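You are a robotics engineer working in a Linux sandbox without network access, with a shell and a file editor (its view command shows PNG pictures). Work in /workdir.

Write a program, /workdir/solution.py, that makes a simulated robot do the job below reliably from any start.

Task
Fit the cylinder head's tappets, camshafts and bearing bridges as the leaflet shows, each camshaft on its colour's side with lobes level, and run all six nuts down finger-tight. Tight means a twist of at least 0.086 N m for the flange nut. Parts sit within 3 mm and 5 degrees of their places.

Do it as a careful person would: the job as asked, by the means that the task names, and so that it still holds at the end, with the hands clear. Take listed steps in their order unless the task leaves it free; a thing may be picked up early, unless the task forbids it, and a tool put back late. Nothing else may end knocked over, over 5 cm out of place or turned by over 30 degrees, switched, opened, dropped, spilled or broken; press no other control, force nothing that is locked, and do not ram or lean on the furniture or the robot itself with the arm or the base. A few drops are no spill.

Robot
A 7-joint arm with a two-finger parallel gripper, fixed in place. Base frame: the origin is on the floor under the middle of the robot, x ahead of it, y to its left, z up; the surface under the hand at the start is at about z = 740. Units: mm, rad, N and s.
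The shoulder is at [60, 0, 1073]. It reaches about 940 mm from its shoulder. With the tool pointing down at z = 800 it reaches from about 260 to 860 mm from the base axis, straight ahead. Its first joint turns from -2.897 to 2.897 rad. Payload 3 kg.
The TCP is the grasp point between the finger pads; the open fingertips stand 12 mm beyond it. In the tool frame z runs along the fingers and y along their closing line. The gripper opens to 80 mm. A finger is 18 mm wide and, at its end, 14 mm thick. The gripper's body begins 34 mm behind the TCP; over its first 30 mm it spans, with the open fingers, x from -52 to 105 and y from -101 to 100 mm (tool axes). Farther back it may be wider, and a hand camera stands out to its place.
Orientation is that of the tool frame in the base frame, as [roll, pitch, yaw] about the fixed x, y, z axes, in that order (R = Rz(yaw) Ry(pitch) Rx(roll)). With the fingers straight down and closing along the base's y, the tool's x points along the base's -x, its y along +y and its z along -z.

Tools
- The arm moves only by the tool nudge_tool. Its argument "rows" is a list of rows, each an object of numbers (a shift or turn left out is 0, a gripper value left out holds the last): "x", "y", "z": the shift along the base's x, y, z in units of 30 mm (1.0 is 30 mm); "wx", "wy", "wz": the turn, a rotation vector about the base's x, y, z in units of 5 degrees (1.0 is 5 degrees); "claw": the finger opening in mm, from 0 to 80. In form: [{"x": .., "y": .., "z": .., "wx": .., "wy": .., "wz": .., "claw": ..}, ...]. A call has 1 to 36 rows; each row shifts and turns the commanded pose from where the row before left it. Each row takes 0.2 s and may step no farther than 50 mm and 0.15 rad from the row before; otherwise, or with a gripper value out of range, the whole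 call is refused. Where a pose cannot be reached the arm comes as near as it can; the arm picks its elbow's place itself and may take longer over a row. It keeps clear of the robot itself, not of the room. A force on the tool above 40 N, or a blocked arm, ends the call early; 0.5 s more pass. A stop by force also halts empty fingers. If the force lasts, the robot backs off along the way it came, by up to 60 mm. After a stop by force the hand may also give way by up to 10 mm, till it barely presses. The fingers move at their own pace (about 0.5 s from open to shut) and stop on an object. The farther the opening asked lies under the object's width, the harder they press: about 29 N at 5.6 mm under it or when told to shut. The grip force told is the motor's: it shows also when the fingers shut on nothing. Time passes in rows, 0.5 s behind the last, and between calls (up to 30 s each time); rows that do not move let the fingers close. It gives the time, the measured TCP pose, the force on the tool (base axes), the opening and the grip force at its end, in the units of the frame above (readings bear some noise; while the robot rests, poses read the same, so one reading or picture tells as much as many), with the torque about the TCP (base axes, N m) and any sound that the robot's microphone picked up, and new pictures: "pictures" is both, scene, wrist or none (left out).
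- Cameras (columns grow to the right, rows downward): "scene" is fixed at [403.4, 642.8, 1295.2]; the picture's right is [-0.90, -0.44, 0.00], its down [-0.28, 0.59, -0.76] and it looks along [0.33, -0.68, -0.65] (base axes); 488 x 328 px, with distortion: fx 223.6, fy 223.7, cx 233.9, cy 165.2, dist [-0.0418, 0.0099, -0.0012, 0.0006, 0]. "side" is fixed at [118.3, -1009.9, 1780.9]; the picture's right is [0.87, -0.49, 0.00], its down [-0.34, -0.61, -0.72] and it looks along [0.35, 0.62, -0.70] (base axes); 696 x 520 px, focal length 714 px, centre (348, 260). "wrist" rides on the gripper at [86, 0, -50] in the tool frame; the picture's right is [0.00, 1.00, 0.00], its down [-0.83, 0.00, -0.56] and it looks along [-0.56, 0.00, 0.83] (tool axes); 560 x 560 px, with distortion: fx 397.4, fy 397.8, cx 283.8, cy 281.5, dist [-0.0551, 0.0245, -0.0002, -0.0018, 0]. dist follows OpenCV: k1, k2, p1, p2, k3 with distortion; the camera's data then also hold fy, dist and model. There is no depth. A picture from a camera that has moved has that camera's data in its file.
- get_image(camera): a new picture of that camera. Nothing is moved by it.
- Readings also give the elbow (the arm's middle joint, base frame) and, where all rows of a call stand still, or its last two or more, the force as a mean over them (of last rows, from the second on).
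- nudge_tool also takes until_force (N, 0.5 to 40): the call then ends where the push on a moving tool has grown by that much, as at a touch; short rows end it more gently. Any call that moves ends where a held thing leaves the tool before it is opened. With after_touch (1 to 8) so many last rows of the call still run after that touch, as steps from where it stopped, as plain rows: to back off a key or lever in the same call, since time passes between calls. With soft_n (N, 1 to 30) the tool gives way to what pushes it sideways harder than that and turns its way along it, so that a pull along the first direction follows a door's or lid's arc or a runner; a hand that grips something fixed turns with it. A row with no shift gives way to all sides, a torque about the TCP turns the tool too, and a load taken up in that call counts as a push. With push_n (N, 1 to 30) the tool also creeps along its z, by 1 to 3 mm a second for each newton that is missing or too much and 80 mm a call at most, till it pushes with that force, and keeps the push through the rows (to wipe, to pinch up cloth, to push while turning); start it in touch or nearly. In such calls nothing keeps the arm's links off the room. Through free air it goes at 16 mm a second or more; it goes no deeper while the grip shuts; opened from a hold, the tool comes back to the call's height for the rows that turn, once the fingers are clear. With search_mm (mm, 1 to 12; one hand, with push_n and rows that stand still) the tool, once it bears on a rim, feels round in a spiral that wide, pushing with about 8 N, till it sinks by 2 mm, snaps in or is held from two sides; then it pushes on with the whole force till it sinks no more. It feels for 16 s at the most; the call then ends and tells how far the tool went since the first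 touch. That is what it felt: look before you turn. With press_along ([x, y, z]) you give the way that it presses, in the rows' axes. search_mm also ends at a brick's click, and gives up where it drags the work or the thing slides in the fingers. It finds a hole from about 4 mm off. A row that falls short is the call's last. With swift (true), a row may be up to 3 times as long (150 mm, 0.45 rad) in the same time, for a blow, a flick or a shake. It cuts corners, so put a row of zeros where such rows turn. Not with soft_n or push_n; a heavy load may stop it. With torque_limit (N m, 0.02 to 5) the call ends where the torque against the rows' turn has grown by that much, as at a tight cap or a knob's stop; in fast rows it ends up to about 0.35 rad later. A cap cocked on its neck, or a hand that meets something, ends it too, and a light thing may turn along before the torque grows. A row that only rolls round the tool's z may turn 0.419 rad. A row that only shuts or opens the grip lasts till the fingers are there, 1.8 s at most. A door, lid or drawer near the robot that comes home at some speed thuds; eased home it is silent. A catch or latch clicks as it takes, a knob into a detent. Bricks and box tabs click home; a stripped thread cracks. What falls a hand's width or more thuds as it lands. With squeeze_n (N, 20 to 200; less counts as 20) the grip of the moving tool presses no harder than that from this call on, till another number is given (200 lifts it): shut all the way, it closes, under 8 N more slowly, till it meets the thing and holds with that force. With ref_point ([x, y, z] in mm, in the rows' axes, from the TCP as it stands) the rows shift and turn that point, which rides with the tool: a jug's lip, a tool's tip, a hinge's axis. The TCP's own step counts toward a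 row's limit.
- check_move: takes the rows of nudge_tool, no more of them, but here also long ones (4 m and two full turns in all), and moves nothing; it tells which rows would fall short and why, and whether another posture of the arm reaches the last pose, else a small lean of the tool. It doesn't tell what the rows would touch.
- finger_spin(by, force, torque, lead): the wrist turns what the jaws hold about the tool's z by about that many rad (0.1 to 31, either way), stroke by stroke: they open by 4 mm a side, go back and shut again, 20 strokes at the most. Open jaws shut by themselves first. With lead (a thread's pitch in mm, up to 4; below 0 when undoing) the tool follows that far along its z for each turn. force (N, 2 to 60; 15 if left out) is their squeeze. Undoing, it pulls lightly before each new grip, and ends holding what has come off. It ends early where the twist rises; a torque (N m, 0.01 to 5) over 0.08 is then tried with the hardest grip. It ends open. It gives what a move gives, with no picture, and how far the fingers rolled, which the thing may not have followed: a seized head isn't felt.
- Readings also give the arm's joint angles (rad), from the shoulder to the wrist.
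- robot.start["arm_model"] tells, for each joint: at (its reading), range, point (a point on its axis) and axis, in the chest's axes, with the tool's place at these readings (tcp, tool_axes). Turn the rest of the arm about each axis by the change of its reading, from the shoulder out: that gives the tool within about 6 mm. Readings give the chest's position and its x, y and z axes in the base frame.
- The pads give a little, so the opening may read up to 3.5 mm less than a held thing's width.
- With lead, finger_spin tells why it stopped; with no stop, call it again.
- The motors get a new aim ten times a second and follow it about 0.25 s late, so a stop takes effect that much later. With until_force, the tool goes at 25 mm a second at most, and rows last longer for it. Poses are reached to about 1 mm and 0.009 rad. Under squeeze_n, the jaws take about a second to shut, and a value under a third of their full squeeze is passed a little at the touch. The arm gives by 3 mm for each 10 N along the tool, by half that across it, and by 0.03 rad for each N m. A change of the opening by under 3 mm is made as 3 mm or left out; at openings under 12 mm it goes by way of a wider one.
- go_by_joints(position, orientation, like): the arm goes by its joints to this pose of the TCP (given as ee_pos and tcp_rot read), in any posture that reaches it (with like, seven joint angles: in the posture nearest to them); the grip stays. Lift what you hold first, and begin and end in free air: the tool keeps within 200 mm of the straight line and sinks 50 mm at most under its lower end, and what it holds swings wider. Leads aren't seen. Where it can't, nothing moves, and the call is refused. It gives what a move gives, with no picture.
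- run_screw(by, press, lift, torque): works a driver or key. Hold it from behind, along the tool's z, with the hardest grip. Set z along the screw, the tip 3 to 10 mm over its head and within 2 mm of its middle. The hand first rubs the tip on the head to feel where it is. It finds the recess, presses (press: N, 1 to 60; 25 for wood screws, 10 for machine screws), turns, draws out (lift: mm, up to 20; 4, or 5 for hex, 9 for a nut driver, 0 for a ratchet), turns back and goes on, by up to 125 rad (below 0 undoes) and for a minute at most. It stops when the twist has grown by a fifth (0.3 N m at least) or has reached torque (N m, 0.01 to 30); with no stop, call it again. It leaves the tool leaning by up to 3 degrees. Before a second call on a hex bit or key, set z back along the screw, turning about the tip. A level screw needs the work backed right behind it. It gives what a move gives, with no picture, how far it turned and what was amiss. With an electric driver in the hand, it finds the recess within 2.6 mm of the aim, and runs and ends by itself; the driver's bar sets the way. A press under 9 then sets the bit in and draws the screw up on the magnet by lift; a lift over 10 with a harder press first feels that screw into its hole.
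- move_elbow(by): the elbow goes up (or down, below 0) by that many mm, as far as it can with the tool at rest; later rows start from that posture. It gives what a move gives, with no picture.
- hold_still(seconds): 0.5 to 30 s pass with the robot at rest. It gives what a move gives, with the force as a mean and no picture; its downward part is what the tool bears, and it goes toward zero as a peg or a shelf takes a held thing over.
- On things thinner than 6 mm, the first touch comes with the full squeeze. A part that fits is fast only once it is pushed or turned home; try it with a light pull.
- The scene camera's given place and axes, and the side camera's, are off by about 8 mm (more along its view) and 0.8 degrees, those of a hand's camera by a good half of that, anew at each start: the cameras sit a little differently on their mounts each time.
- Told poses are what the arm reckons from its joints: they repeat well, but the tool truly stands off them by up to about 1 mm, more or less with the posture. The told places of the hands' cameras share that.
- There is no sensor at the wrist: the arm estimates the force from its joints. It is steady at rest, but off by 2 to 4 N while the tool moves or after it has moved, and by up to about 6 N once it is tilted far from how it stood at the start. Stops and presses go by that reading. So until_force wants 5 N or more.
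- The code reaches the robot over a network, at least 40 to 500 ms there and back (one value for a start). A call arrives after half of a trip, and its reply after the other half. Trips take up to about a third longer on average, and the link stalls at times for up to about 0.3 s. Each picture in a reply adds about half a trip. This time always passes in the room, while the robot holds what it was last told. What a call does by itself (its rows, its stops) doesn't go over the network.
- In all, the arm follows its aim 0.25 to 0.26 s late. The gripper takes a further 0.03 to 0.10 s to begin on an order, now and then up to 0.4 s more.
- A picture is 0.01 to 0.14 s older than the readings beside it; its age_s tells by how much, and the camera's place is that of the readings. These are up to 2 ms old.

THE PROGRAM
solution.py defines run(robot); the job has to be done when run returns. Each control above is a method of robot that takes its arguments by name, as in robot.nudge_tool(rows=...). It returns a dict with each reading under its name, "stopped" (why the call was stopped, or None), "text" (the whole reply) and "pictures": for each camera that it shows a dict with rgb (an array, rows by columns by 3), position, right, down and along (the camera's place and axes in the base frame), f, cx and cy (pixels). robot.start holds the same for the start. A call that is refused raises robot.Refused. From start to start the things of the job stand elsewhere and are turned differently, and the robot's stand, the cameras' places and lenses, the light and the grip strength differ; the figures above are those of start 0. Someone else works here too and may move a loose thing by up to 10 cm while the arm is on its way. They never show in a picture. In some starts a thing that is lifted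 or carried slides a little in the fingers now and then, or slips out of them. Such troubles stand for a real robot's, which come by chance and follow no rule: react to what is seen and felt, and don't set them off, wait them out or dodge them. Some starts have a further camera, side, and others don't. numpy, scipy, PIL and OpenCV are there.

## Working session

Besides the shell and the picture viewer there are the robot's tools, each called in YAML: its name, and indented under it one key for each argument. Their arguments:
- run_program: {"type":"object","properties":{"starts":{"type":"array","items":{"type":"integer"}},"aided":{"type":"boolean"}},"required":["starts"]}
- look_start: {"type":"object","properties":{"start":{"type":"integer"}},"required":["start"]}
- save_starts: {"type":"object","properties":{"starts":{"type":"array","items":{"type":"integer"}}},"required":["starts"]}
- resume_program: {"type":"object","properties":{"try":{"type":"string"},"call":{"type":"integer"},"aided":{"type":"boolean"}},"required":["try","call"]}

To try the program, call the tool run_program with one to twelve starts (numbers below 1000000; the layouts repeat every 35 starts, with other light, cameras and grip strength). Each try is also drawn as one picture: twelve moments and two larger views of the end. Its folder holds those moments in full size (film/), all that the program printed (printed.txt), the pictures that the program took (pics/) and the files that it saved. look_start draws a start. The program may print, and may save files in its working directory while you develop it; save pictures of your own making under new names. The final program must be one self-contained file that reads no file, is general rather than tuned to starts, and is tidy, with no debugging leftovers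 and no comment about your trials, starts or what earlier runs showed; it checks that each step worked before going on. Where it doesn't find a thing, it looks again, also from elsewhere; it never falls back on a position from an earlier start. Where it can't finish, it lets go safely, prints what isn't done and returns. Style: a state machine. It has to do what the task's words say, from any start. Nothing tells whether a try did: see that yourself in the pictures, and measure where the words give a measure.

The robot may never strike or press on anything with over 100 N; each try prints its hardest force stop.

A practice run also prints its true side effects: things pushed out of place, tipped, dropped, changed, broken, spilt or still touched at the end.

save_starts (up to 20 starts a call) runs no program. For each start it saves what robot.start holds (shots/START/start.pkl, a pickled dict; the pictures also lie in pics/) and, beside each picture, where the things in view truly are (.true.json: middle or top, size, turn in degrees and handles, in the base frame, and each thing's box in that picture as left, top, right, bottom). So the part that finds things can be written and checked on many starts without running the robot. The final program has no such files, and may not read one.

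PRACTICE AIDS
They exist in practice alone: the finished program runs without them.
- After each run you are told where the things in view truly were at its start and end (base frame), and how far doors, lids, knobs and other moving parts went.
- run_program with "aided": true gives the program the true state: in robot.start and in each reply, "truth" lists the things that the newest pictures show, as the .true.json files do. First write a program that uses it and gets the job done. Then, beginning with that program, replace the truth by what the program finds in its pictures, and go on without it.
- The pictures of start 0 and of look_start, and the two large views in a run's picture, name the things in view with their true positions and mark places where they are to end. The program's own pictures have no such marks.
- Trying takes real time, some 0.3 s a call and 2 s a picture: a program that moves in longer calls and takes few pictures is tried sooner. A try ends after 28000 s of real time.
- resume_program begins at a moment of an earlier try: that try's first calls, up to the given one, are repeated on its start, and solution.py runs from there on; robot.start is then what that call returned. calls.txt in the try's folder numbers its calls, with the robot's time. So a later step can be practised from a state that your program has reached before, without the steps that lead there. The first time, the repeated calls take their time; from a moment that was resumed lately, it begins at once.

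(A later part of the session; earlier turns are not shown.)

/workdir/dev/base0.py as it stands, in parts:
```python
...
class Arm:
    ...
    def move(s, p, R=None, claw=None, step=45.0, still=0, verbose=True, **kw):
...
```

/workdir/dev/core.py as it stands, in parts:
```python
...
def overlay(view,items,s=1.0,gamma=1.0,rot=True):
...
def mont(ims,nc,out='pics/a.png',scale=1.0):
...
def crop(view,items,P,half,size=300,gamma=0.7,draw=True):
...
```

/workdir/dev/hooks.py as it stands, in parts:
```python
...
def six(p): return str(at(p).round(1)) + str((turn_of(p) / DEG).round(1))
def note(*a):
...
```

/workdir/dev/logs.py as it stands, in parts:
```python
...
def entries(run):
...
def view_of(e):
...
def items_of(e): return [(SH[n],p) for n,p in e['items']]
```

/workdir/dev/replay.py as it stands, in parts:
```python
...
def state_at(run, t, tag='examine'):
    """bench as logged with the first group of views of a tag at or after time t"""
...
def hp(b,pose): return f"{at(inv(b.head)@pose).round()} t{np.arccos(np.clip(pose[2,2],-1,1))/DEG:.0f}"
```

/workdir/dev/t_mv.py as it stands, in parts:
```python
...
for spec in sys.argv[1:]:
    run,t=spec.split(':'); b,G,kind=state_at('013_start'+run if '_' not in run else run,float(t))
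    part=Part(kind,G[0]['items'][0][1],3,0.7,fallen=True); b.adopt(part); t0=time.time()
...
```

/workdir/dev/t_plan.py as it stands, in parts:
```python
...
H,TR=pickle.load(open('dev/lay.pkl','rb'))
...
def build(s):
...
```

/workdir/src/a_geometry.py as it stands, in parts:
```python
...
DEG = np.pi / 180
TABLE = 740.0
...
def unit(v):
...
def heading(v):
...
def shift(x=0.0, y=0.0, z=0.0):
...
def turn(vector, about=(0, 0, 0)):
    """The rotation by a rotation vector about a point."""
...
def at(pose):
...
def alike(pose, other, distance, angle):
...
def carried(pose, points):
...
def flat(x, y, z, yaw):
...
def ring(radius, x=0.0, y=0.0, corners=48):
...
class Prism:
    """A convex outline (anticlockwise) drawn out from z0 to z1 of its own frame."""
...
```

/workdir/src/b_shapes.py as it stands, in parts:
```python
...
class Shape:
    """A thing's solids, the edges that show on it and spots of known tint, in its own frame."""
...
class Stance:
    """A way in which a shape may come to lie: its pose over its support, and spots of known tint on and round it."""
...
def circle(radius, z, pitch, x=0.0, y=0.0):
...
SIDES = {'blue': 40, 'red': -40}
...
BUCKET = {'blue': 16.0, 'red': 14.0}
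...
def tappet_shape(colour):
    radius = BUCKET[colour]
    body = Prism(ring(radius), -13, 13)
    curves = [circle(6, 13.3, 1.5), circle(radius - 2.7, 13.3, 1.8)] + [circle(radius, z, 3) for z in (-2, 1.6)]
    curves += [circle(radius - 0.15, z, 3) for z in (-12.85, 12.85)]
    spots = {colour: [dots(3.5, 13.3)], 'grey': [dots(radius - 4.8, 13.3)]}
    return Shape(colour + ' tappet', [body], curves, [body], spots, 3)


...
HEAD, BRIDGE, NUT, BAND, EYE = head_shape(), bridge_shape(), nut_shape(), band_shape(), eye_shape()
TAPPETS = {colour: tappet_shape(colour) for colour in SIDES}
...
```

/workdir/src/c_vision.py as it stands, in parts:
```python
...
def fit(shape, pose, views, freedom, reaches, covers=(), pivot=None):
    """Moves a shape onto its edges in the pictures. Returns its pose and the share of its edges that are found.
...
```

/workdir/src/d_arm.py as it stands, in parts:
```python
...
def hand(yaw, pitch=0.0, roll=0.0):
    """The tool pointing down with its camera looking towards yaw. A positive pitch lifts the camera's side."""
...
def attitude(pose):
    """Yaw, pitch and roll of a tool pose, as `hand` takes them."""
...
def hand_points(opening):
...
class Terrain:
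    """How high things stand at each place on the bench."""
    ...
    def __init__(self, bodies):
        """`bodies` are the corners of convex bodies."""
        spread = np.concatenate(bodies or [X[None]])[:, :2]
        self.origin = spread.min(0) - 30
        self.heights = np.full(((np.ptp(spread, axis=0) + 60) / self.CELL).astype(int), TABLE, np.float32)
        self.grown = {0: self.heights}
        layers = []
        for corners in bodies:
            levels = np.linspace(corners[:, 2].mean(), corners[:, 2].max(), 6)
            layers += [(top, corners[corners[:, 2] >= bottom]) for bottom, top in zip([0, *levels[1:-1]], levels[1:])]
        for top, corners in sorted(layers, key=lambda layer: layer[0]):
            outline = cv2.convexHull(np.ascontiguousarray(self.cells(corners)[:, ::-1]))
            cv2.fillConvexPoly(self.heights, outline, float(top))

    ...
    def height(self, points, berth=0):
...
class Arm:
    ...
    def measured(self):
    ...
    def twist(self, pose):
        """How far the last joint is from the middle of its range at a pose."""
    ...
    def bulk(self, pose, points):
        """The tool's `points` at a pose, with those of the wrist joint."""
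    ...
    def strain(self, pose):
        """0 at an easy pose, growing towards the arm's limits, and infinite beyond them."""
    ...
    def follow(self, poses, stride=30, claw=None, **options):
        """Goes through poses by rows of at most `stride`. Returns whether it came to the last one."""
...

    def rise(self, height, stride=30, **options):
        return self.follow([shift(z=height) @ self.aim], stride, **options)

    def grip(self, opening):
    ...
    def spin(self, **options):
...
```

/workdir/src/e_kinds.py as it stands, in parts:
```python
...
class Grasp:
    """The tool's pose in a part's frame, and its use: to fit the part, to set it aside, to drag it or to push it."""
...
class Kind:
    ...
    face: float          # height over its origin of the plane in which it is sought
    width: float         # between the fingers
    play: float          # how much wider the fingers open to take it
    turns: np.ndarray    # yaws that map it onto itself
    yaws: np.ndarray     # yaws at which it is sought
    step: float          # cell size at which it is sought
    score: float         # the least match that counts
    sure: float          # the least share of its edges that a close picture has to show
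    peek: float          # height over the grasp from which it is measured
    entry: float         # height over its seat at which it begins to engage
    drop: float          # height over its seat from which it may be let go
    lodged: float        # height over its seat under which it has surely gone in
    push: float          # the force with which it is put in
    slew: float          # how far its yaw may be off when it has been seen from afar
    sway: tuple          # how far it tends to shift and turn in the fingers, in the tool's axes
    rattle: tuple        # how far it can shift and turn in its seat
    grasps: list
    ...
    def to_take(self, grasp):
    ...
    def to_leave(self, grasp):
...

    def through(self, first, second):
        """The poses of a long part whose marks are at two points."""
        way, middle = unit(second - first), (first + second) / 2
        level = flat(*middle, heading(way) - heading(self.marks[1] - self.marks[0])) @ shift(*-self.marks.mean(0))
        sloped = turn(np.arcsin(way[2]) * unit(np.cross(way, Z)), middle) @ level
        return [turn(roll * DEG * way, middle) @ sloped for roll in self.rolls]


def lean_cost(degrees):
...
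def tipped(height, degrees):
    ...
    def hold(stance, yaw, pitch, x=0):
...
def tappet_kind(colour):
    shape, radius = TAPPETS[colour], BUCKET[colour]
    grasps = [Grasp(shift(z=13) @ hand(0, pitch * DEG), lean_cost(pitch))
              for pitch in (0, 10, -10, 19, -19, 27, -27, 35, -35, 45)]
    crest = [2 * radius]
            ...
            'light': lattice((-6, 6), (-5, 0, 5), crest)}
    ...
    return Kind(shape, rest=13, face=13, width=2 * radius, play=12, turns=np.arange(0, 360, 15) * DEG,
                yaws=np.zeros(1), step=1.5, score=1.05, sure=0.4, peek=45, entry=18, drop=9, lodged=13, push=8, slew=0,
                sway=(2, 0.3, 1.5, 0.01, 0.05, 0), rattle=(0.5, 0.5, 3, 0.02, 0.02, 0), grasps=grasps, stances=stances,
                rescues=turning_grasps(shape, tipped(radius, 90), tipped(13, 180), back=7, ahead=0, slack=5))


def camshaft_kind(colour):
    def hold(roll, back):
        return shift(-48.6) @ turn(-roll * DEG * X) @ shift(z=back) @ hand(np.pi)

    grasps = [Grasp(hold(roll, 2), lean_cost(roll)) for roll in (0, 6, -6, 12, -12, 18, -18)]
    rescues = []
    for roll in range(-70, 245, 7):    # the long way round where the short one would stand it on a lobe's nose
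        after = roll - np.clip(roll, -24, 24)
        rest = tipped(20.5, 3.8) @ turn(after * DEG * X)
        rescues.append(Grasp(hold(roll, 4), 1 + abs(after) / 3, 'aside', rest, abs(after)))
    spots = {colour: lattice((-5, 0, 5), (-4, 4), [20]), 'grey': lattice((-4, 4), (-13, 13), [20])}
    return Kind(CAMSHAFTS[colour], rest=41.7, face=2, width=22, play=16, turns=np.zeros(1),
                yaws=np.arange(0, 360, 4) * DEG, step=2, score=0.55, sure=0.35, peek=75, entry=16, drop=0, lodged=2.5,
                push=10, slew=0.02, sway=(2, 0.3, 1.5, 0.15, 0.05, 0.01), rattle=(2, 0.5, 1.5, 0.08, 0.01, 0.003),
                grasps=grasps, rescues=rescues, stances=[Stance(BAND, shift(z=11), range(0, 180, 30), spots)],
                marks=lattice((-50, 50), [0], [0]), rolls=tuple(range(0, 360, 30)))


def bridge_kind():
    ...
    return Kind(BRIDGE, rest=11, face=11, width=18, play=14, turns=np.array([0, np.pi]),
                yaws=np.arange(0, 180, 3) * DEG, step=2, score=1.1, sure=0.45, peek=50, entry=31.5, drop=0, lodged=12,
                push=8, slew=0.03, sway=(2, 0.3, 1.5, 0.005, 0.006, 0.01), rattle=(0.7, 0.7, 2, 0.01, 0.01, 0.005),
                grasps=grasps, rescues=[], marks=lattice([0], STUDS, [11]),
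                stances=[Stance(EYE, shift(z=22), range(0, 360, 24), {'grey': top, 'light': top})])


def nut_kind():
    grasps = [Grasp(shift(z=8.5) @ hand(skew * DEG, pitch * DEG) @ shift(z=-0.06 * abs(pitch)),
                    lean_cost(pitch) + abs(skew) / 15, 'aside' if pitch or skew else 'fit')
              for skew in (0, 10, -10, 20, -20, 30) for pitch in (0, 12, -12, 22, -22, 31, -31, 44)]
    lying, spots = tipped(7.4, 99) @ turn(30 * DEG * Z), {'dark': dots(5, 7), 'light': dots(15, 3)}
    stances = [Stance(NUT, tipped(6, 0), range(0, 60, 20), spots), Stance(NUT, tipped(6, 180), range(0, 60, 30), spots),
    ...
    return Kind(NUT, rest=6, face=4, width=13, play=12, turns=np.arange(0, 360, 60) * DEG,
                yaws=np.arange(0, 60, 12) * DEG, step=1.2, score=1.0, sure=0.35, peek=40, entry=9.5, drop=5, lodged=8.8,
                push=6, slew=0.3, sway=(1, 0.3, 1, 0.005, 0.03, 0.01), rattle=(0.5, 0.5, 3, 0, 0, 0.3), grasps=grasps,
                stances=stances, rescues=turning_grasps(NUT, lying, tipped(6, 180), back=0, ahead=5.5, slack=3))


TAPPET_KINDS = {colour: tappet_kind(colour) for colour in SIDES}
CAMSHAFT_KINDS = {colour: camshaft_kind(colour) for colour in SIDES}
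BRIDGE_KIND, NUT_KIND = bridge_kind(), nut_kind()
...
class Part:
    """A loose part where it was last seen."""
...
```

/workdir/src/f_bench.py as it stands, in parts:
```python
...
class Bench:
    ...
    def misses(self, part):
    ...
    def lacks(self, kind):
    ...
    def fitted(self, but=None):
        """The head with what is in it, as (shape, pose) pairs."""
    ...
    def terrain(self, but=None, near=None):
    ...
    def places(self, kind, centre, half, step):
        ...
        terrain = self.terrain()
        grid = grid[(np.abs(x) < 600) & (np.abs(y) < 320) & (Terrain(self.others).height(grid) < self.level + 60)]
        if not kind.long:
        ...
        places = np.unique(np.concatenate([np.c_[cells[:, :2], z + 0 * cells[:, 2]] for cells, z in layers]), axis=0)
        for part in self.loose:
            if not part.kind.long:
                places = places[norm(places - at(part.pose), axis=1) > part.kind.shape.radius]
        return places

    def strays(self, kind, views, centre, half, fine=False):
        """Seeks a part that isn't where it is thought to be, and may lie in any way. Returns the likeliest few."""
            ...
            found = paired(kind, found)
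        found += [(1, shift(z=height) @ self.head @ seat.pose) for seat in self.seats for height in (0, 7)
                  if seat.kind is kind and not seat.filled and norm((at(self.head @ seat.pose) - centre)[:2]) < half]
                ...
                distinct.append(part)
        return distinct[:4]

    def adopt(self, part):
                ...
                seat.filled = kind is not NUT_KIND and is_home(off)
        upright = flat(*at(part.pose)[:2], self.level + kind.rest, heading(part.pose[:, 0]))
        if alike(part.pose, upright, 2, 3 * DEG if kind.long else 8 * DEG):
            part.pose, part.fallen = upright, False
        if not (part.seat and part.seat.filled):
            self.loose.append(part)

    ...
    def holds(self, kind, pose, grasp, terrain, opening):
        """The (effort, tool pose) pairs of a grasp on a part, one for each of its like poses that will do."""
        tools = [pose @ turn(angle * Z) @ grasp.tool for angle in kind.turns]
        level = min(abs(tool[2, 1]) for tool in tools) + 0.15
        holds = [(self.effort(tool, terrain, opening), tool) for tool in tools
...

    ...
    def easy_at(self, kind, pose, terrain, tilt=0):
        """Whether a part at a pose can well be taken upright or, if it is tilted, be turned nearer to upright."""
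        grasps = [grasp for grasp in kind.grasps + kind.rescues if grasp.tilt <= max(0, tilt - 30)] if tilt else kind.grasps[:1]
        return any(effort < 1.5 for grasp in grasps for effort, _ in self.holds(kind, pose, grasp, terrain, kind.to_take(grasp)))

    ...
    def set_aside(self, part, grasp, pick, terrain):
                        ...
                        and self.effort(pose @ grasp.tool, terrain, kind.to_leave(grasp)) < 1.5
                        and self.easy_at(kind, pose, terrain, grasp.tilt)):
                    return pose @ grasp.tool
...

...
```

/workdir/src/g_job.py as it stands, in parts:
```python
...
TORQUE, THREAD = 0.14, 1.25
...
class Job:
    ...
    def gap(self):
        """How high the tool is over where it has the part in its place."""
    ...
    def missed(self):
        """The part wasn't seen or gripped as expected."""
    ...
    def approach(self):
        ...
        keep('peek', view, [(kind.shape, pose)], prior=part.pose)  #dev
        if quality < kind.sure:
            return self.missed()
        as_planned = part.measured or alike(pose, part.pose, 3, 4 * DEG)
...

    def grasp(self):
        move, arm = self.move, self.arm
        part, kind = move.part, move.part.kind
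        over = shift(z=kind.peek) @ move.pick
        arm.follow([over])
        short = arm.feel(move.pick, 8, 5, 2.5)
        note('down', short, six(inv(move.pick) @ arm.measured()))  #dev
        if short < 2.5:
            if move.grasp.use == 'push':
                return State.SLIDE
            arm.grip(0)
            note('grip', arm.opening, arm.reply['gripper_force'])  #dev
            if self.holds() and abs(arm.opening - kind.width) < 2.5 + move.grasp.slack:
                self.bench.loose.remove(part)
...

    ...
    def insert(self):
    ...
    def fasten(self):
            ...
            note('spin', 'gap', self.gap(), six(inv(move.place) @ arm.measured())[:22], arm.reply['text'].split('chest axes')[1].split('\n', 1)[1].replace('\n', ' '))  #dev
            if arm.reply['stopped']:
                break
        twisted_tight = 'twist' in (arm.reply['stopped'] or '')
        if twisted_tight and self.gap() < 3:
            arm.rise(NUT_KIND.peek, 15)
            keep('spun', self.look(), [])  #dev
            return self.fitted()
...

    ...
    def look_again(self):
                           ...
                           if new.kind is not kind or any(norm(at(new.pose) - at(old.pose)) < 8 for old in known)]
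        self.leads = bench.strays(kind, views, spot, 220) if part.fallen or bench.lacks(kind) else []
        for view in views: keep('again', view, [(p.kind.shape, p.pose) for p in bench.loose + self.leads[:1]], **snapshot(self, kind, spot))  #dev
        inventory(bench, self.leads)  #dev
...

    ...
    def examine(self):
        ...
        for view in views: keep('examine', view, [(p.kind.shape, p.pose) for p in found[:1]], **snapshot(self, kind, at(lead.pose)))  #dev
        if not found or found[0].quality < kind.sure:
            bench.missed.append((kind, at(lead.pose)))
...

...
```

```bash
cd /workdir && cat > /tmp/d1.py <<'E'
import sys; sys.path.insert(0,'dev')
from replay import *
ims=[]
for spec in '70:753 106:1780 322:1470 70:1744'.split():
    run,t=spec.split(':'); b,G,kind=state_at('013_start'+run,float(t))
    part=Part(kind,G[0]['items'][0][1],3,0.7,fallen=True); terrain=b.terrain(but=part)
    ims.append(cv2.resize(overlay(view_of(G[1]),[(kind.shape,part.pose)],gamma=0.7),None,fx=0.6,fy=0.6,interpolation=cv2.INTER_AREA))
    if 'cam' in kind.name:
      for g in (kind.grasps+kind.rescues):
        tool=part.pose@g.tool
        if tool[2,2]<-0.96:
            pts=b.arm.bulk(tool,hand_points(kind.to_take(g))); room=pts[:,2]-terrain.height(pts); w=pts[room.argmin()]
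            print(spec,g.use,(np.array(attitude(tool))/DEG).round(),'twist',round(b.arm.twist(tool)/DEG),'strain',round(b.arm.strain(tool),1),'room',room.min().round(),'tool pt',carried(inv(tool),w).round(),'head pt',carried(inv(b.head),w).round())
mont(ims,4)
g=TAPPET_KINDS['blue'].rescues+NUT_KIND.rescues
for x in g:
    if x.cost<12 and x.tilt in (0,90) and (np.arccos(x.rest[2,2])/DEG)%90>1 and x.rest[2,2]!=NUT_KIND.stances[2].pose[2,2]: print(x.tilt,round(np.arccos(x.rest[2,2])/DEG),at(x.rest).round(1),at(x.tool).round(1))
E
python3 /tmp/d1.py | cut -c1-170
```

```text
70:753 fit [120. -10.  -8.] twist 105 strain 0.0 room -4.0 tool pt [-6. 29. 12.] head pt [229.   9. -63.]
70:753 fit [121. -10.  -2.] twist 106 strain 0.0 room -2.0 tool pt [  9. -19.  12.] head pt [218.  57. -61.]
70:753 aside [120. -10.  -6.] twist 106 strain 0.0 room -1.0 tool pt [-9. 33. 12.] head pt [228.   3. -60.]
70:753 aside [121. -10.   1.] twist 106 strain 0.0 room -1.0 tool pt [  9. -33.  12.] head pt [212.  69. -60.]
70:753 aside [122. -10.   8.] twist 107 strain 0.0 room -5.0 tool pt [ 10. -33.  12.] head pt [212.  67. -64.]
106:1780 aside [-145.   -1.  -13.] twist 151 strain inf room -44.0 tool pt [-22. -86. -38.] head pt [109. -31. -11.]
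106:1780 aside [-145.   -1.   -6.] twist 151 strain inf room -54.0 tool pt [-22. -78. -38.] head pt [110. -31. -21.]
106:1780 aside [-145.   -1.    1.] twist 151 strain inf room -67.0 tool pt [-21. -71. -34.] head pt [112. -30. -35.]
106:1780 aside [-145.   -1.    8.] twist 151 strain inf room -72.0 tool pt [-21. -71. -34.] head pt [108. -30. -43.]
106:1780 aside [-145.   -1.   15.] twist 151 strain inf room -87.0 tool pt [ -22. -102.  -38.] head pt [ 75. -25. -57.]
322:1470 aside [145.   7.  -9.] twist 74 strain 0.0 room -128.0 tool pt [ -21. -102.  -34.] head pt [141. 248. -12.]
322:1470 aside [144.   7.  -2.] twist 73 strain 0.0 room -140.0 tool pt [ -21. -102.  -34.] head pt [142. 254. -24.]
322:1470 aside [144.   7.   5.] twist 73 strain 0.0 room -171.0 tool pt [ -21. -102.  -34.] head pt [143. 259. -37.]
0 13 [ 0.   0.  16.3] [-4.9  0.   5. ]
0 13 [ 0.   0.  16.3] [-4.5  0.   5.4]
0 13 [ 0.   0.  16.3] [-6.2 -0.   3.3]
0 13 [ 0.   0.  16.3] [-5.9 -0.   3.7]
90 90 [ 0.  0. 16.] [-7.  0.  0.]
90 90 [ 0.  0. 16.] [-6.8  0.   1.8]
90 90 [ 0.  0. 16.] [-6.8  0.  -1.8]
90 90 [ 0.  0. 16.] [-6.1  0.   3.5]
90 90 [ 0.  0. 16.] [-6.1  0.  -3.5]
90 90 [ 0.  0. 16.] [-5.   0.   4.9]
90 90 [ 0.  0. 16.] [-7. -0.  0.]
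90 90 [ 0.  0. 16.] [-6.8  0.  -1.8]
90 90 [ 0.  0. 16.] [-6.8 -0.   1.8]
90 90 [ 0.  0. 16.] [-6.1  0.  -3.5]
90 90 [ 0.  0. 16.] [-6.1 -0.   3.5]
90 90 [ 0.  0. 16.] [-5.   0.  -4.9]
90 103 [ 0.   0.  18.5] [-5.   0.  -4.9]
90 103 [ 0.   0.  18.5] [-5.4  0.  -4.5]
90 103 [ 0.   0.  18.5] [-3.3 -0.  -6.2]
90 103 [ 0.   0.  18.5] [-3.7 -0.  -5.9]
0 22 [0.  0.  9.2] [-8.7  5.   4. ]
0 22 [0.  0.  9.1] [-8.5  4.9  4. ]
0 22 [0.  0.  9.1] [-8.6  5.   4. ]
0 22 [0.  0.  9.2] [-8.7  5.   4. ]
90 103 [ 0.   0.  14.3] [ -0.    0.  -10.7]
90 103 [ 0.   0.  14.1] [ -0.    0.  -10.5]
90 103 [ 0.   0.  14.2] [ -0.    0.  -10.6]
90 103 [ 0.   0.  14.3] [ -0.    0.  -10.7]
```

View /workdir/pics/a.png

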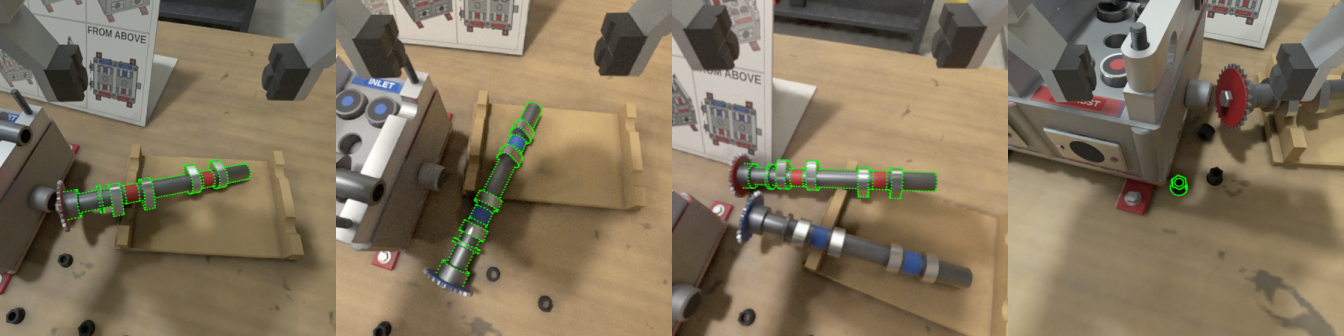

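```bash
cd /workdir && cat > /tmp/d2.py <<'E'
import sys; sys.path.insert(0,'dev')
from t_plan import *
b=build(14); print(at(H[14]),at(b.head),heading(b.head[:,0])/DEG)
print([carried(inv(b.head),at(p.pose))[:2].round() for p in b.loose if p.kind is NUT_KIND], [carried(inv(H[14]),at(p.pose))[:2].round() for p in b.loose if p.kind is NUT_KIND])
for s in range(35):
    b=build(s); d=at(b.head)-at(H[s])
    if norm(d[:2])>7: print(s,d.round(),end='; ')
print()
allp=np.array([carried(inv(build(s).head),at(p.pose))[:2] for s in range(35) for p in build(s).loose if p.kind is NUT_KIND]); print(allp[np.argsort(allp[:,0])[:14]].round().tolist())
E
python3 /tmp/d2.py
```

```text
[490. 326. 840.] [494.97 318.2  840.  ] -45.00000000000001
[array([110., -77.]), array([ 159., -106.]), array([ 343., -155.])] [array([119., -79.]), array([ 168., -108.]), array([ 352., -157.])]
0 [-12.  -2.   0.]; 1 [9. 6. 0.]; 2 [ 7. -0.  0.]; 4 [ 5. -7.  0.]; 6 [ 3. -7.  0.]; 11 [-8.  3.  0.]; 12 [ 2. -7.  0.]; 14 [ 5. -8.  0.]; 15 [ 5. -7.  0.]; 17 [  0. -16.   0.]; 18 [-7. -4.  0.]; 22 [-11.   2.   0.]; 27 [-3. -8.  0.]; 33 [ -5. -13.   0.]; 
[[95.0, -196.0], [99.0, -169.0], [110.0, -77.0], [113.0, -171.0], [127.0, -108.0], [135.0, -73.0], [135.0, -74.0], [147.0, -31.0], [149.0, -19.0], [149.0, -38.0], [151.0, -206.0], [152.0, -38.0], [154.0, -144.0], [154.0, -136.0]]
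```

```bash
cd /workdir && grep " cal " runs/010_start49/notes.txt | head -3 | cut -c1-90; cat > /tmp/d3.py <<'E'
import sys; sys.path.insert(0,'dev')
from replay import *
ims=[]
for spec in '250:133 322:610 142:422'.split():
    run,t=spec.split(':'); b,G,kind=state_at('013_start'+run,float(t))
    for e in G[:3]:
        v=view_of(e); it=items_of(e)
        ims.append(crop(v,it,at(it[0][1]),65,220,draw=False)); ims.append(crop(v,it,at(it[0][1]),65,220))
mont(ims,6)
E
python3 /tmp/d3.py
```

```text
29 cal [473.7 335.1 837.3][  0.    0.  -43.7] [-2.9  5.   3.4][ 0.4  0.3 -0.4]
47 cal [473.6 335.7 838. ][  0.    0.  -44.4] [-2.4  3.7  4.9][ 0.1  0.2 -0.1]
```

View /workdir/pics/a.png

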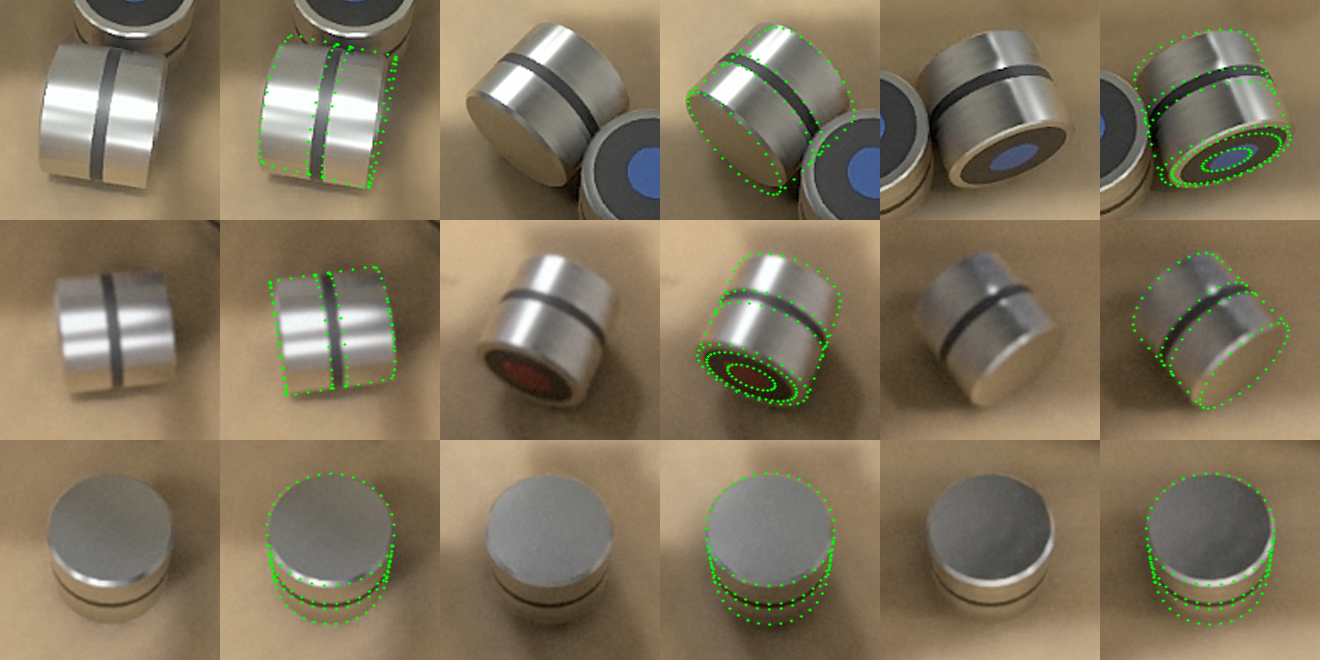

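```bash
cd /workdir && cat > /tmp/d4.py <<'E'
import sys; sys.path.insert(0,'dev')
from replay import *
import glob
cases=[]
for run in sorted(glob.glob('runs/013*')):
    E=entries(run[5:]); groups={}
    for e in E:
        if e['tag']=='examine' and 'tappet' in e['kind'] and e['items']: groups.setdefault(e['t'],[]).append(e)
    n={}
    for t,G in groups.items():
        p=G[0]['items'][0][1]; tilt=int(round(np.arccos(np.clip(p[2,2],-1,1))/DEG/90))
        if p[2,3]<758 and len(G)==3 and n.get(tilt,0)<2:
            V=[view_of(e) for e in G]; c=G[0]['kind'].split()[0]
            if fit(TAPPETS[c],p,V,(1,1,1,.05,.05,.05),(3,2))[1]>0.3: cases.append((tilt,c,p,V)); n[tilt]=n.get(tilt,0)+1
print(len(cases))
def shape(colour,g=(-2,1.6),rims=((0.15,12.85),),dr=0,gr=0):
    radius=BUCKET[colour]; body=Prism(ring(radius-dr),-12.2,12.2) if rims[0][0]!=0.15 else Prism(ring(radius-dr),-13,13); cap=Prism(ring(radius-1),-13,13)
    curves=[circle(6,13.3,1.5),circle(radius-2.7,13.3,1.8)]+[circle(radius-dr,z,3) for z in g]
    curves+=[circle(radius-a,s*z,3) for a,z in rims for s in (-1,1)]
    return Shape('t',[body,cap],curves,[body],None,3)
def test(name,**k):
    S={c:shape(c,**k) for c in SIDES}; q={}
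    for tilt,c,p,V in cases: q.setdefault(tilt,[]).append(fit(S[c],p,V,(2,2,2,.1,.1,.1),(4,3,2,2))[1])
    print(name,k,{t:(np.min(v).round(2).item(),np.mean(v).round(2).item()) for t,v in sorted(q.items())},flush=True)
test('now')
test('',g=(-1.5,1.5))
test('',g=(-1.2,1.2))
for r in (((0.05,12),),((0.5,12.5),),((0.9,13),),((0.05,12),(0.9,13))): test('',g=(-1.5,1.5),rims=r)
test('',g=(-1.5,1.5),rims=((0.5,12.5),),dr=0.3)
test('',g=(-1,2),rims=((0.5,12.5),)); test('',g=(-2,1),rims=((0.5,12.5),))
E
timeout 560 python3 /tmp/d4.py
```

```text
38
now {} {0: (0.55, 0.71), 1: (0.35, 0.54), 2: (0.27, 0.46)}
 {'g': (-1.5, 1.5)} {0: (0.58, 0.71), 1: (0.41, 0.61), 2: (0.28, 0.44)}
 {'g': (-1.2, 1.2)} {0: (0.56, 0.7), 1: (0.39, 0.6), 2: (0.28, 0.46)}
 {'g': (-1.5, 1.5), 'rims': ((0.05, 12),)} {0: (0.57, 0.71), 1: (0.46, 0.58), 2: (0.31, 0.53)}
 {'g': (-1.5, 1.5), 'rims': ((0.5, 12.5),)} {0: (0.6, 0.71), 1: (0.36, 0.6), 2: (0.18, 0.52)}
 {'g': (-1.5, 1.5), 'rims': ((0.9, 13),)} {0: (0.58, 0.7), 1: (0.45, 0.59), 2: (0.14, 0.55)}
 {'g': (-1.5, 1.5), 'rims': ((0.05, 12), (0.9, 13))} {0: (0.55, 0.66), 1: (0.41, 0.53), 2: (0.24, 0.52)}
 {'g': (-1.5, 1.5), 'rims': ((0.5, 12.5),), 'dr': 0.3} {0: (0.53, 0.64), 1: (0.37, 0.57), 2: (0.3, 0.49)}
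 {'g': (-1, 2), 'rims': ((0.5, 12.5),)} {0: (0.57, 0.69), 1: (0.31, 0.51), 2: (0.25, 0.49)}
 {'g': (-2, 1), 'rims': ((0.5, 12.5),)} {0: (0.59, 0.72), 1: (0.44, 0.62), 2: (0.16, 0.52)}
```

```bash
cd /workdir && python3 - <<'E'
def sub(p,a,b,n=1):
    s=open(p).read(); assert a in s,(p,a); open(p,'w').write(s.replace(a,b) if n==0 else s.replace(a,b,n))
sub('src/b_shapes.py',"for z in (-2, 1.6)]","for z in (-1.7, 1.3)]")
p='src/e_kinds.py'
sub(p,"""    peek: float ""","""    certain: float       # the least score that close pictures have to give a fallen part
    peek: float """)
sub(p,'''    def through(self''','''    def settled(self, pose, level):
        """The nearest pose in which a round part rests on the bench, or in which a long one is laid out."""
        if self.long:
            return flat(*at(pose)[:2], level + self.rest, heading(pose[:, 0]))
        stance = min((stance.pose for stance in self.stances), key=lambda stance: abs(stance[2, 2] - pose[2, 2]))
        axis = np.r_[unit(pose[:2, 2]) * norm(stance[:2, 2]), stance[2, 2]]
        lean = np.cross(pose[:3, 2], axis)
        return shift(z=level + stance[2, 3] - at(pose)[2]) @ turn(unit(lean) * np.arcsin(norm(lean)), at(pose)) @ pose

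    def through(self''')
sub(p,"score=1.05, sure=0.4, peek=45, entry=18, drop=9, lodged=13, push=8, slew=0,\n                sway","score=1.05, sure=0.4, certain=1.75, peek=45, entry=18, drop=9, lodged=13,\n                push=8, slew=0, sway")
sub(p,"rattle=(0.5, 0.5, 3, 0.02, 0.02, 0), grasps=grasps, stances=stances,\n                rescues=turning","rattle=(0.5, 0.5, 3, 0.02, 0.02, 0),\n                grasps=grasps, stances=stances,\n                rescues=turning")
sub(p,"score=0.55, sure=0.35, peek=75, entry=16, drop=0, lodged=2.5,\n                push=10, slew=0.02, sway=(2, 0.3, 1.5, 0.15, 0.05, 0.01), rattle=(2, 0.5, 1.5, 0.08, 0.01, 0.003),\n                grasps=grasps, rescues=rescues, stances=[Stance(BAND, shift(z=11), range(0, 180, 30), spots)],",
"score=0.55, sure=0.35, certain=1.9, peek=75, entry=16, drop=0,\n                lodged=2.5, push=10, slew=0.02, sway=(2, 0.3, 1.5, 0.15, 0.05, 0.01),\n                rattle=(2, 0.5, 1.5, 0.08, 0.01, 0.003), grasps=grasps, rescues=rescues,\n                stances=[Stance(BAND, shift(z=11), range(0, 180, 30), spots)],")
sub(p,"score=1.1, sure=0.45, peek=50, entry=31.5, drop=0, lodged=12,\n                push=8, slew=0.03, sway=(2, 0.3, 1.5, 0.005, 0.006, 0.01), rattle=(0.7, 0.7, 2, 0.01, 0.01, 0.005),\n                grasps=grasps, rescues=[],",
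"score=1.1, sure=0.45, certain=2.2, peek=50, entry=31.5, drop=0,\n                lodged=12, push=8, slew=0.03, sway=(2, 0.3, 1.5, 0.005, 0.006, 0.01),\n                rattle=(0.7, 0.7, 2, 0.01, 0.01, 0.005), grasps=grasps, rescues=[],")
sub(p,"score=1.0, sure=0.35, peek=40, entry=9.5, drop=5, lodged=8.8,\n                push=6, slew=0.3, sway=(1, 0.3, 1, 0.005, 0.03, 0.01), rattle=(0.5, 0.5, 3, 0, 0, 0.3), grasps=grasps,\n                stances=stances, rescues",
"score=1.0, sure=0.35, certain=2.0, peek=40, entry=9.5, drop=5,\n                lodged=8.8, push=6, slew=0.3, sway=(1, 0.3, 1, 0.005, 0.03, 0.01), rattle=(0.5, 0.5, 3, 0, 0, 0.3),\n                grasps=grasps, stances=stances,\n                rescues")
sub(p,"""    def hold(roll, back):
        return shift(-48.6) @ turn(-roll * DEG * X) @ shift(z=back) @ hand(np.pi)

    grasps = [Grasp(hold(roll, 2), lean_cost(roll)) for roll in (0, 6, -6, 12, -12, 18, -18)]
    rescues = []
    for roll in range(-70, 245, 7):    # the long way round where the short one would stand it on a lobe's nose
        after = roll - np.clip(roll, -24, 24)
        rest = tipped(20.5, 3.8) @ turn(after * DEG * X)
        rescues.append(Grasp(hold(roll, 4), 1 + abs(after) / 3, 'aside', rest, abs(after)))
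""","""    def hold(roll, back, x=-48.6, yaw=180, pitch=0):
        return shift(x) @ turn(-roll * DEG * X) @ shift(z=back) @ hand(yaw * DEG, pitch * DEG)

    grasps = [Grasp(hold(roll, 2), lean_cost(roll)) for roll in (0, 6, -6, 12, -12, 18, -18)]
    rescues = []
    for roll in range(-70, 290, 8):    # the long way round where the short one would stand it on a lobe's nose
        after = roll - np.clip(roll, -24, 24)
        rest = tipped(20.5, 3.8) @ turn(after * DEG * X)
        for (x, pitch), yaw, back in product(((-10, 0), (-48.6, 0), (0, 22), (0, -22), (5, 36), (5, -30)), (180, 0), (4, 8)):
            cost = abs(after) / 3 + lean_cost(pitch) + back / 4
            rescues.append(Grasp(hold(roll, back, x, yaw, pitch), cost, 'aside', rest, abs(after)))
""")
sub(p,"""    grasps = [Grasp(shift(z=8.5) @ hand(skew * DEG, pitch * DEG) @ shift(z=-0.06 * abs(pitch)),
                    lean_cost(pitch) + abs(skew) / 15, 'aside' if pitch or skew else 'fit')
              for skew in (0, 10, -10, 20, -20, 30) for pitch in (0, 12, -12, 22, -22, 31, -31, 44)]
""","""    leans = [(pitch, 0) for pitch in (0, 12, -12, 22, -22, 31, -31, 44)] + [(-32, 6)]
    grasps = [Grasp(shift(z=9.3) @ hand(skew * DEG, pitch * DEG) @ shift(-off, 0, 0.4 * off - 0.05 * abs(pitch)),
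                    lean_cost(pitch) + abs(skew) / 15 + off / 2, 'aside' if pitch or skew else 'fit')
              for skew in (0, 10, -10, 20, -20, 30) for pitch, off in leans]
""")
p='src/d_arm.py'
sub(p,"self.CELL).astype(int), TABLE, np.float32)","self.CELL).astype(int), TABLE - 1, np.float32)")
sub(p,'''    def rise(self''','''    def settle(self, goal):
        """Takes out what the tool has stayed off a pose, unless something is in the way."""
        error = at(goal) - at(self.measured())
        if norm(error) > 0.8:
            self.follow([shift(*error) @ self.aim], 2, until_force=6)

    def rise(self''')
p='src/f_bench.py'
sub(p,"Terrain(self.others).height(grid) < self.level + 60)]","Terrain(self.others).height(grid) < TABLE + 1)]")
sub(p,"""        for part in self.loose:
            if not part.kind.long:
                places = places[norm(places - at(part.pose), axis=1) > part.kind.shape.radius]
""","""        for shape, pose in self.fitted() + [(part.kind.shape, part.pose) for part in self.loose]:
            if shape.radius < 30:
                places = places[norm(places - at(pose), axis=1) > shape.radius]
""")
sub(p,"found += [(1, shift(z=height)","found += [(1 if fine else 0.6, shift(z=height)")
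sub(p,"return distinct[:4]","return [part for part in distinct[:6] if part.score > 1.2]")
sub(p,"""        upright = flat(*at(part.pose)[:2], self.level + kind.rest, heading(part.pose[:, 0]))
        if alike(part.pose, upright, 2, 3 * DEG if kind.long else 8 * DEG):
            part.pose, part.fallen = upright, False
""","""        settled = kind.settled(part.pose, self.level)
        if alike(part.pose, settled, 2.5, 3 * DEG if kind.long else 8 * DEG):
            part.pose, part.fallen = settled, settled[2, 2] < 0.9
""")
sub(p,"""        tools = [pose @ turn(angle * Z) @ grasp.tool for angle in kind.turns]
""","""        turns = heading(pose[2]) + np.arange(0, 360, 15) * DEG if grasp.slack else kind.turns
        tools = [pose @ turn(angle * Z) @ grasp.tool for angle in turns]
""")
sub(p,"and self.easy_at(kind, pose, terrain, grasp.tilt)):","and self.easy_at(kind, kind.settled(pose, self.level) if grasp.slack else pose, terrain, grasp.tilt)):")
sub(p,"""        grasps = [grasp for grasp in kind.grasps + kind.rescues if grasp.tilt <= max(0, tilt - 30)] if tilt else kind.grasps[:1]
""","""        righting = (grasp for grasp in kind.grasps + kind.rescues if grasp.tilt <= max(0, tilt - 16) and grasp.tilt > tilt - 100)
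        grasps = righting if tilt else kind.grasps[:1]
""")
p='src/g_job.py'
sub(p,"""        if quality < kind.sure:
            return self.missed()""","""        if quality < kind.sure * (0.6 if part.fallen else 1):
            return self.missed()""")
sub(p,"""        if short < 2.5:
            if move.grasp.use == 'push':""","""        if short < 2.5:
            arm.settle(move.pick)
            note('settled', six(inv(move.pick) @ arm.measured()))  #dev
            if move.grasp.use == 'push':""")
sub(p,"found[0].quality < kind.sure:","found[0].score < kind.certain:")
sub(p,"""        self.leads = bench.strays(kind, views, spot, 220) if part.fallen or bench.lacks(kind) else []
""","""        self.leads = [part] if part.fallen and bench.misses(part) else []
        if part.fallen or bench.lacks(kind):
            self.leads += bench.strays(kind, views, spot, 220)
""")
sub(p,"""        move, arm = self.move, self.arm
        for _ in range(5):
            arm.spin(by=31, force=20, torque=TORQUE, lead=THREAD)
""","""        move, arm = self.move, self.arm
        centred = move.place @ move.held @ move.grasp.tool    # the usual grasp on the nut when it is down
        height = at(arm.measured() @ inv(move.place))[2]
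        move.place, move.held = centred, inv(move.grasp.tool)
        arm.grip(NUT_KIND.to_leave(move.grasp))
        for _ in range(6):
            goal = shift(*at(centred) + height * Z) @ hand(attitude(arm.aim)[0])
            arm.follow([goal], 5)
            arm.settle(goal)
            arm.spin(by=31, force=20, torque=TORQUE, lead=THREAD)
            height = self.gap()
""")
sub(p,"""        height = at(arm.measured() @ inv(move.place))[2]
""","""        height = self.gap()
""")
sub(p,"""            if arm.reply['stopped']:
                break
        twisted_tight = 'twist' in (arm.reply['stopped'] or '')
        if twisted_tight and self.gap() < 3:""","""            twisted_tight = 'twist' in (arm.reply['stopped'] or '')
            if twisted_tight or height < -4:
                break
        if twisted_tight and height < 3:""")
E
sed -n '/def fasten/,/def verify/p' src/g_job.py | cut -c1-140; sed -i "s/'013_start'+run if/'013_start'+run if/" dev/t_mv.py; timeout 500 python3 dev/t_mv.py 70:753 106:1780 322:1470 142:422 178:560 142:2702 286:2630 70:1744 214:2632
```

```text
    def fasten(self):
        move, arm = self.move, self.arm
        centred = move.place @ move.held @ move.grasp.tool    # the usual grasp on the nut when it is down
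        height = self.gap()
        move.place, move.held = centred, inv(move.grasp.tool)
        arm.grip(NUT_KIND.to_leave(move.grasp))
        for _ in range(6):
            goal = shift(*at(centred) + height * Z) @ hand(attitude(arm.aim)[0])
            arm.follow([goal], 5)
            arm.settle(goal)
            arm.spin(by=31, force=20, torque=TORQUE, lead=THREAD)
            height = self.gap()
            note('spin', 'gap', self.gap(), six(inv(move.place) @ arm.measured())[:22], arm.reply['text'].split('chest axes')[1].split('\n',
            twisted_tight = 'twist' in (arm.reply['stopped'] or '')
            if twisted_tight or height < -4:
                break
        if twisted_tight and height < 3:
            arm.rise(NUT_KIND.peek, 15)
            keep('spun', self.look(), [])  #dev
            return self.fitted()
        move.seat.failures += 1
        if twisted_tight:    # it has jammed before it is down, and has to come off again
            arm.spin(by=-31, force=20, lead=-THREAD)
            note('undo', 'gap', self.gap(), arm.opening, arm.reply['stopped'])  #dev
        if self.holds():
            arm.rise(NUT_KIND.entry, 10)
        return State.ALIGN if self.holds() else self.lost()

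    def verify(self):
70:753 red camshaft [263.  61. -58.] t22 0s aside c6.8 [121. -10.  -2.] -> [385. -70. -80.] t4
106:1780 blue camshaft [194.  25. -72.] t83 1s aside c17.4 [35.  1. 33.] -> [-280.   35.  -80.] t26
322:1470 red camshaft [231. 167. -58.] t126 0s NONE; feasible picks 0 of 1087 slope 7.0 stretch 673.0Traceback (most recent call last):
  File "/workdir/dev/t_mv.py", line 6, in <module>
    m=b.move_for([part],b.next_seats())
  File "/workdir/dev/../src/f_bench.py", line 256, in move_for
    moves += [self.move_aside(part) for part in parts if part.seat is None]
              ~~~~~~~~~~~~~~~^^^^^^
  File "/workdir/dev/../src/f_bench.py", line 234, in move_aside
    grasps = kind.rescues if kind in CAMSHAFT_KINDS.values() else kind.grasps + kind.rescues * part.fallen
                                                                                ~~~~~~~~~~~~~^~~~~~~~~~~~~
TypeError: can't multiply sequence by non-int of type 'numpy.bool'
```

```bash
cd /workdir && sed -i 's/kind.grasps + kind.rescues \* part.fallen/kind.grasps + (kind.rescues if part.fallen else [])/' src/f_bench.py && timeout 500 python3 dev/t_mv.py 142:422 178:560 142:2702 286:2630 70:1744 214:2632 106:567 250:279
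cat > dev/t_st.py <<'E'
from replay import *
# t_st.py run:tag:t ... : strays on logged views, with the truth where logged
ims=[]
def kind_of(n): return TAPPET_KINDS['blue' if 'wide' in n else 'red'] if 'tappet' in n else CAMSHAFT_KINDS[n.split()[0]] if 'cam' in n else BRIDGE_KIND if 'bridge' in n else NUT_KIND
for spec in sys.argv[1:]:
    run,tag,t=spec.split(':'); run='013_start'+run if '_' not in run else run
    b,G,kind=state_at(run,float(t),tag); V=[view_of(e) for e in G]; t0=time.time()
    found=b.strays(kind,V,G[0]['spot'],{'examine':25+kind.shape.radius,'again':220,'search':480}[tag],tag=='examine')
    known=[at(p.pose) for p in b.loose]+[at(p) for _,p in b.fitted()]
    tr={tuple(x['centre']):x for e in G for x in e.get('truth') or [] if kind_of(x['name']) is kind and min(norm(k-x['centre']) for k in known)>14}
    print(spec,kind.name,len(V),f'{time.time()-t0:.0f}s','TRUE',[f"{carried(inv(b.head),c).round()} t{x.get('tilt')}" for c,x in tr.items()],'|',' | '.join(f'q{p.quality:.2f} s{p.score:.2f} {hp(b,p.pose@shift(-12*("cam" in kind.name)))}' for p in found[:3]),flush=True)
    for v in V[:3]: ims.append(cv2.resize(overlay(v,[(kind.shape,p.pose) for p in found[:1]],gamma=0.7),None,fx=0.6,fy=0.6,interpolation=cv2.INTER_AREA))
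mont(ims,3)
E
timeout 400 python3 dev/t_st.py 106:examine:1409 286:examine:900 322:examine:1320 | sed 's/  */ /g'
```

```text
142:422 blue tappet [-280.  105.  -87.] t180 0s aside c18.2 [-136.  -28.    0.] -> [-280.  105.  -81.] t103
178:560 red tappet [-176.   35.  -87.] t180 0s aside c19.2 [136.  46.   0.] -> [-245.  105.  -83.] t103
142:2702 nut [ 208. -139.  -93.] t99 0s aside c7.0 [ 32. -28.  -0.] -> [ 210. -140.  -91.] t22
286:2630 nut [188. -99. -93.] t99 0s aside c18.3 [135.  -0.  -3.] -> [ 245. -140.  -93.] t99
70:1744 nut [124. -74. -94.] t0 0s NONE; feasible picks 0 of 140 slope 0.0 stretch 425.0
214:2632 nut [ 209. -138.  -94.] t180 0s aside c18.2 [ 31. -28.  -0.] -> [ 210. -140.  -86.] t103
106:567 red tappet [-183.  -25.  -86.] t90 0s aside c20.2 [115.  44.   0.] -> [-245.  -35.  -86.] t90
250:279 blue tappet [-238.   83.  -84.] t90 1s aside c18.7 [-26.  14.  -0.] -> [315. -35. -84.] t90
106:examine:1409 blue camshaft 3 15s TRUE ['[189. 24. -14.] t148'] | q0.19 s1.35 [194. 26. -18.] t147
286:examine:900 red camshaft 3 19s TRUE ['[177. -22. -14.] t43'] | q0.20 s1.50 [183. -20. -15.] t44 | q0.16 s1.22 [ 31. -59. 27.] t120
322:examine:1320 blue camshaft 3 20s TRUE ['[266. 91. -63.] t9'] | q0.22 s1.40 [289. 89. -63.] t28
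```

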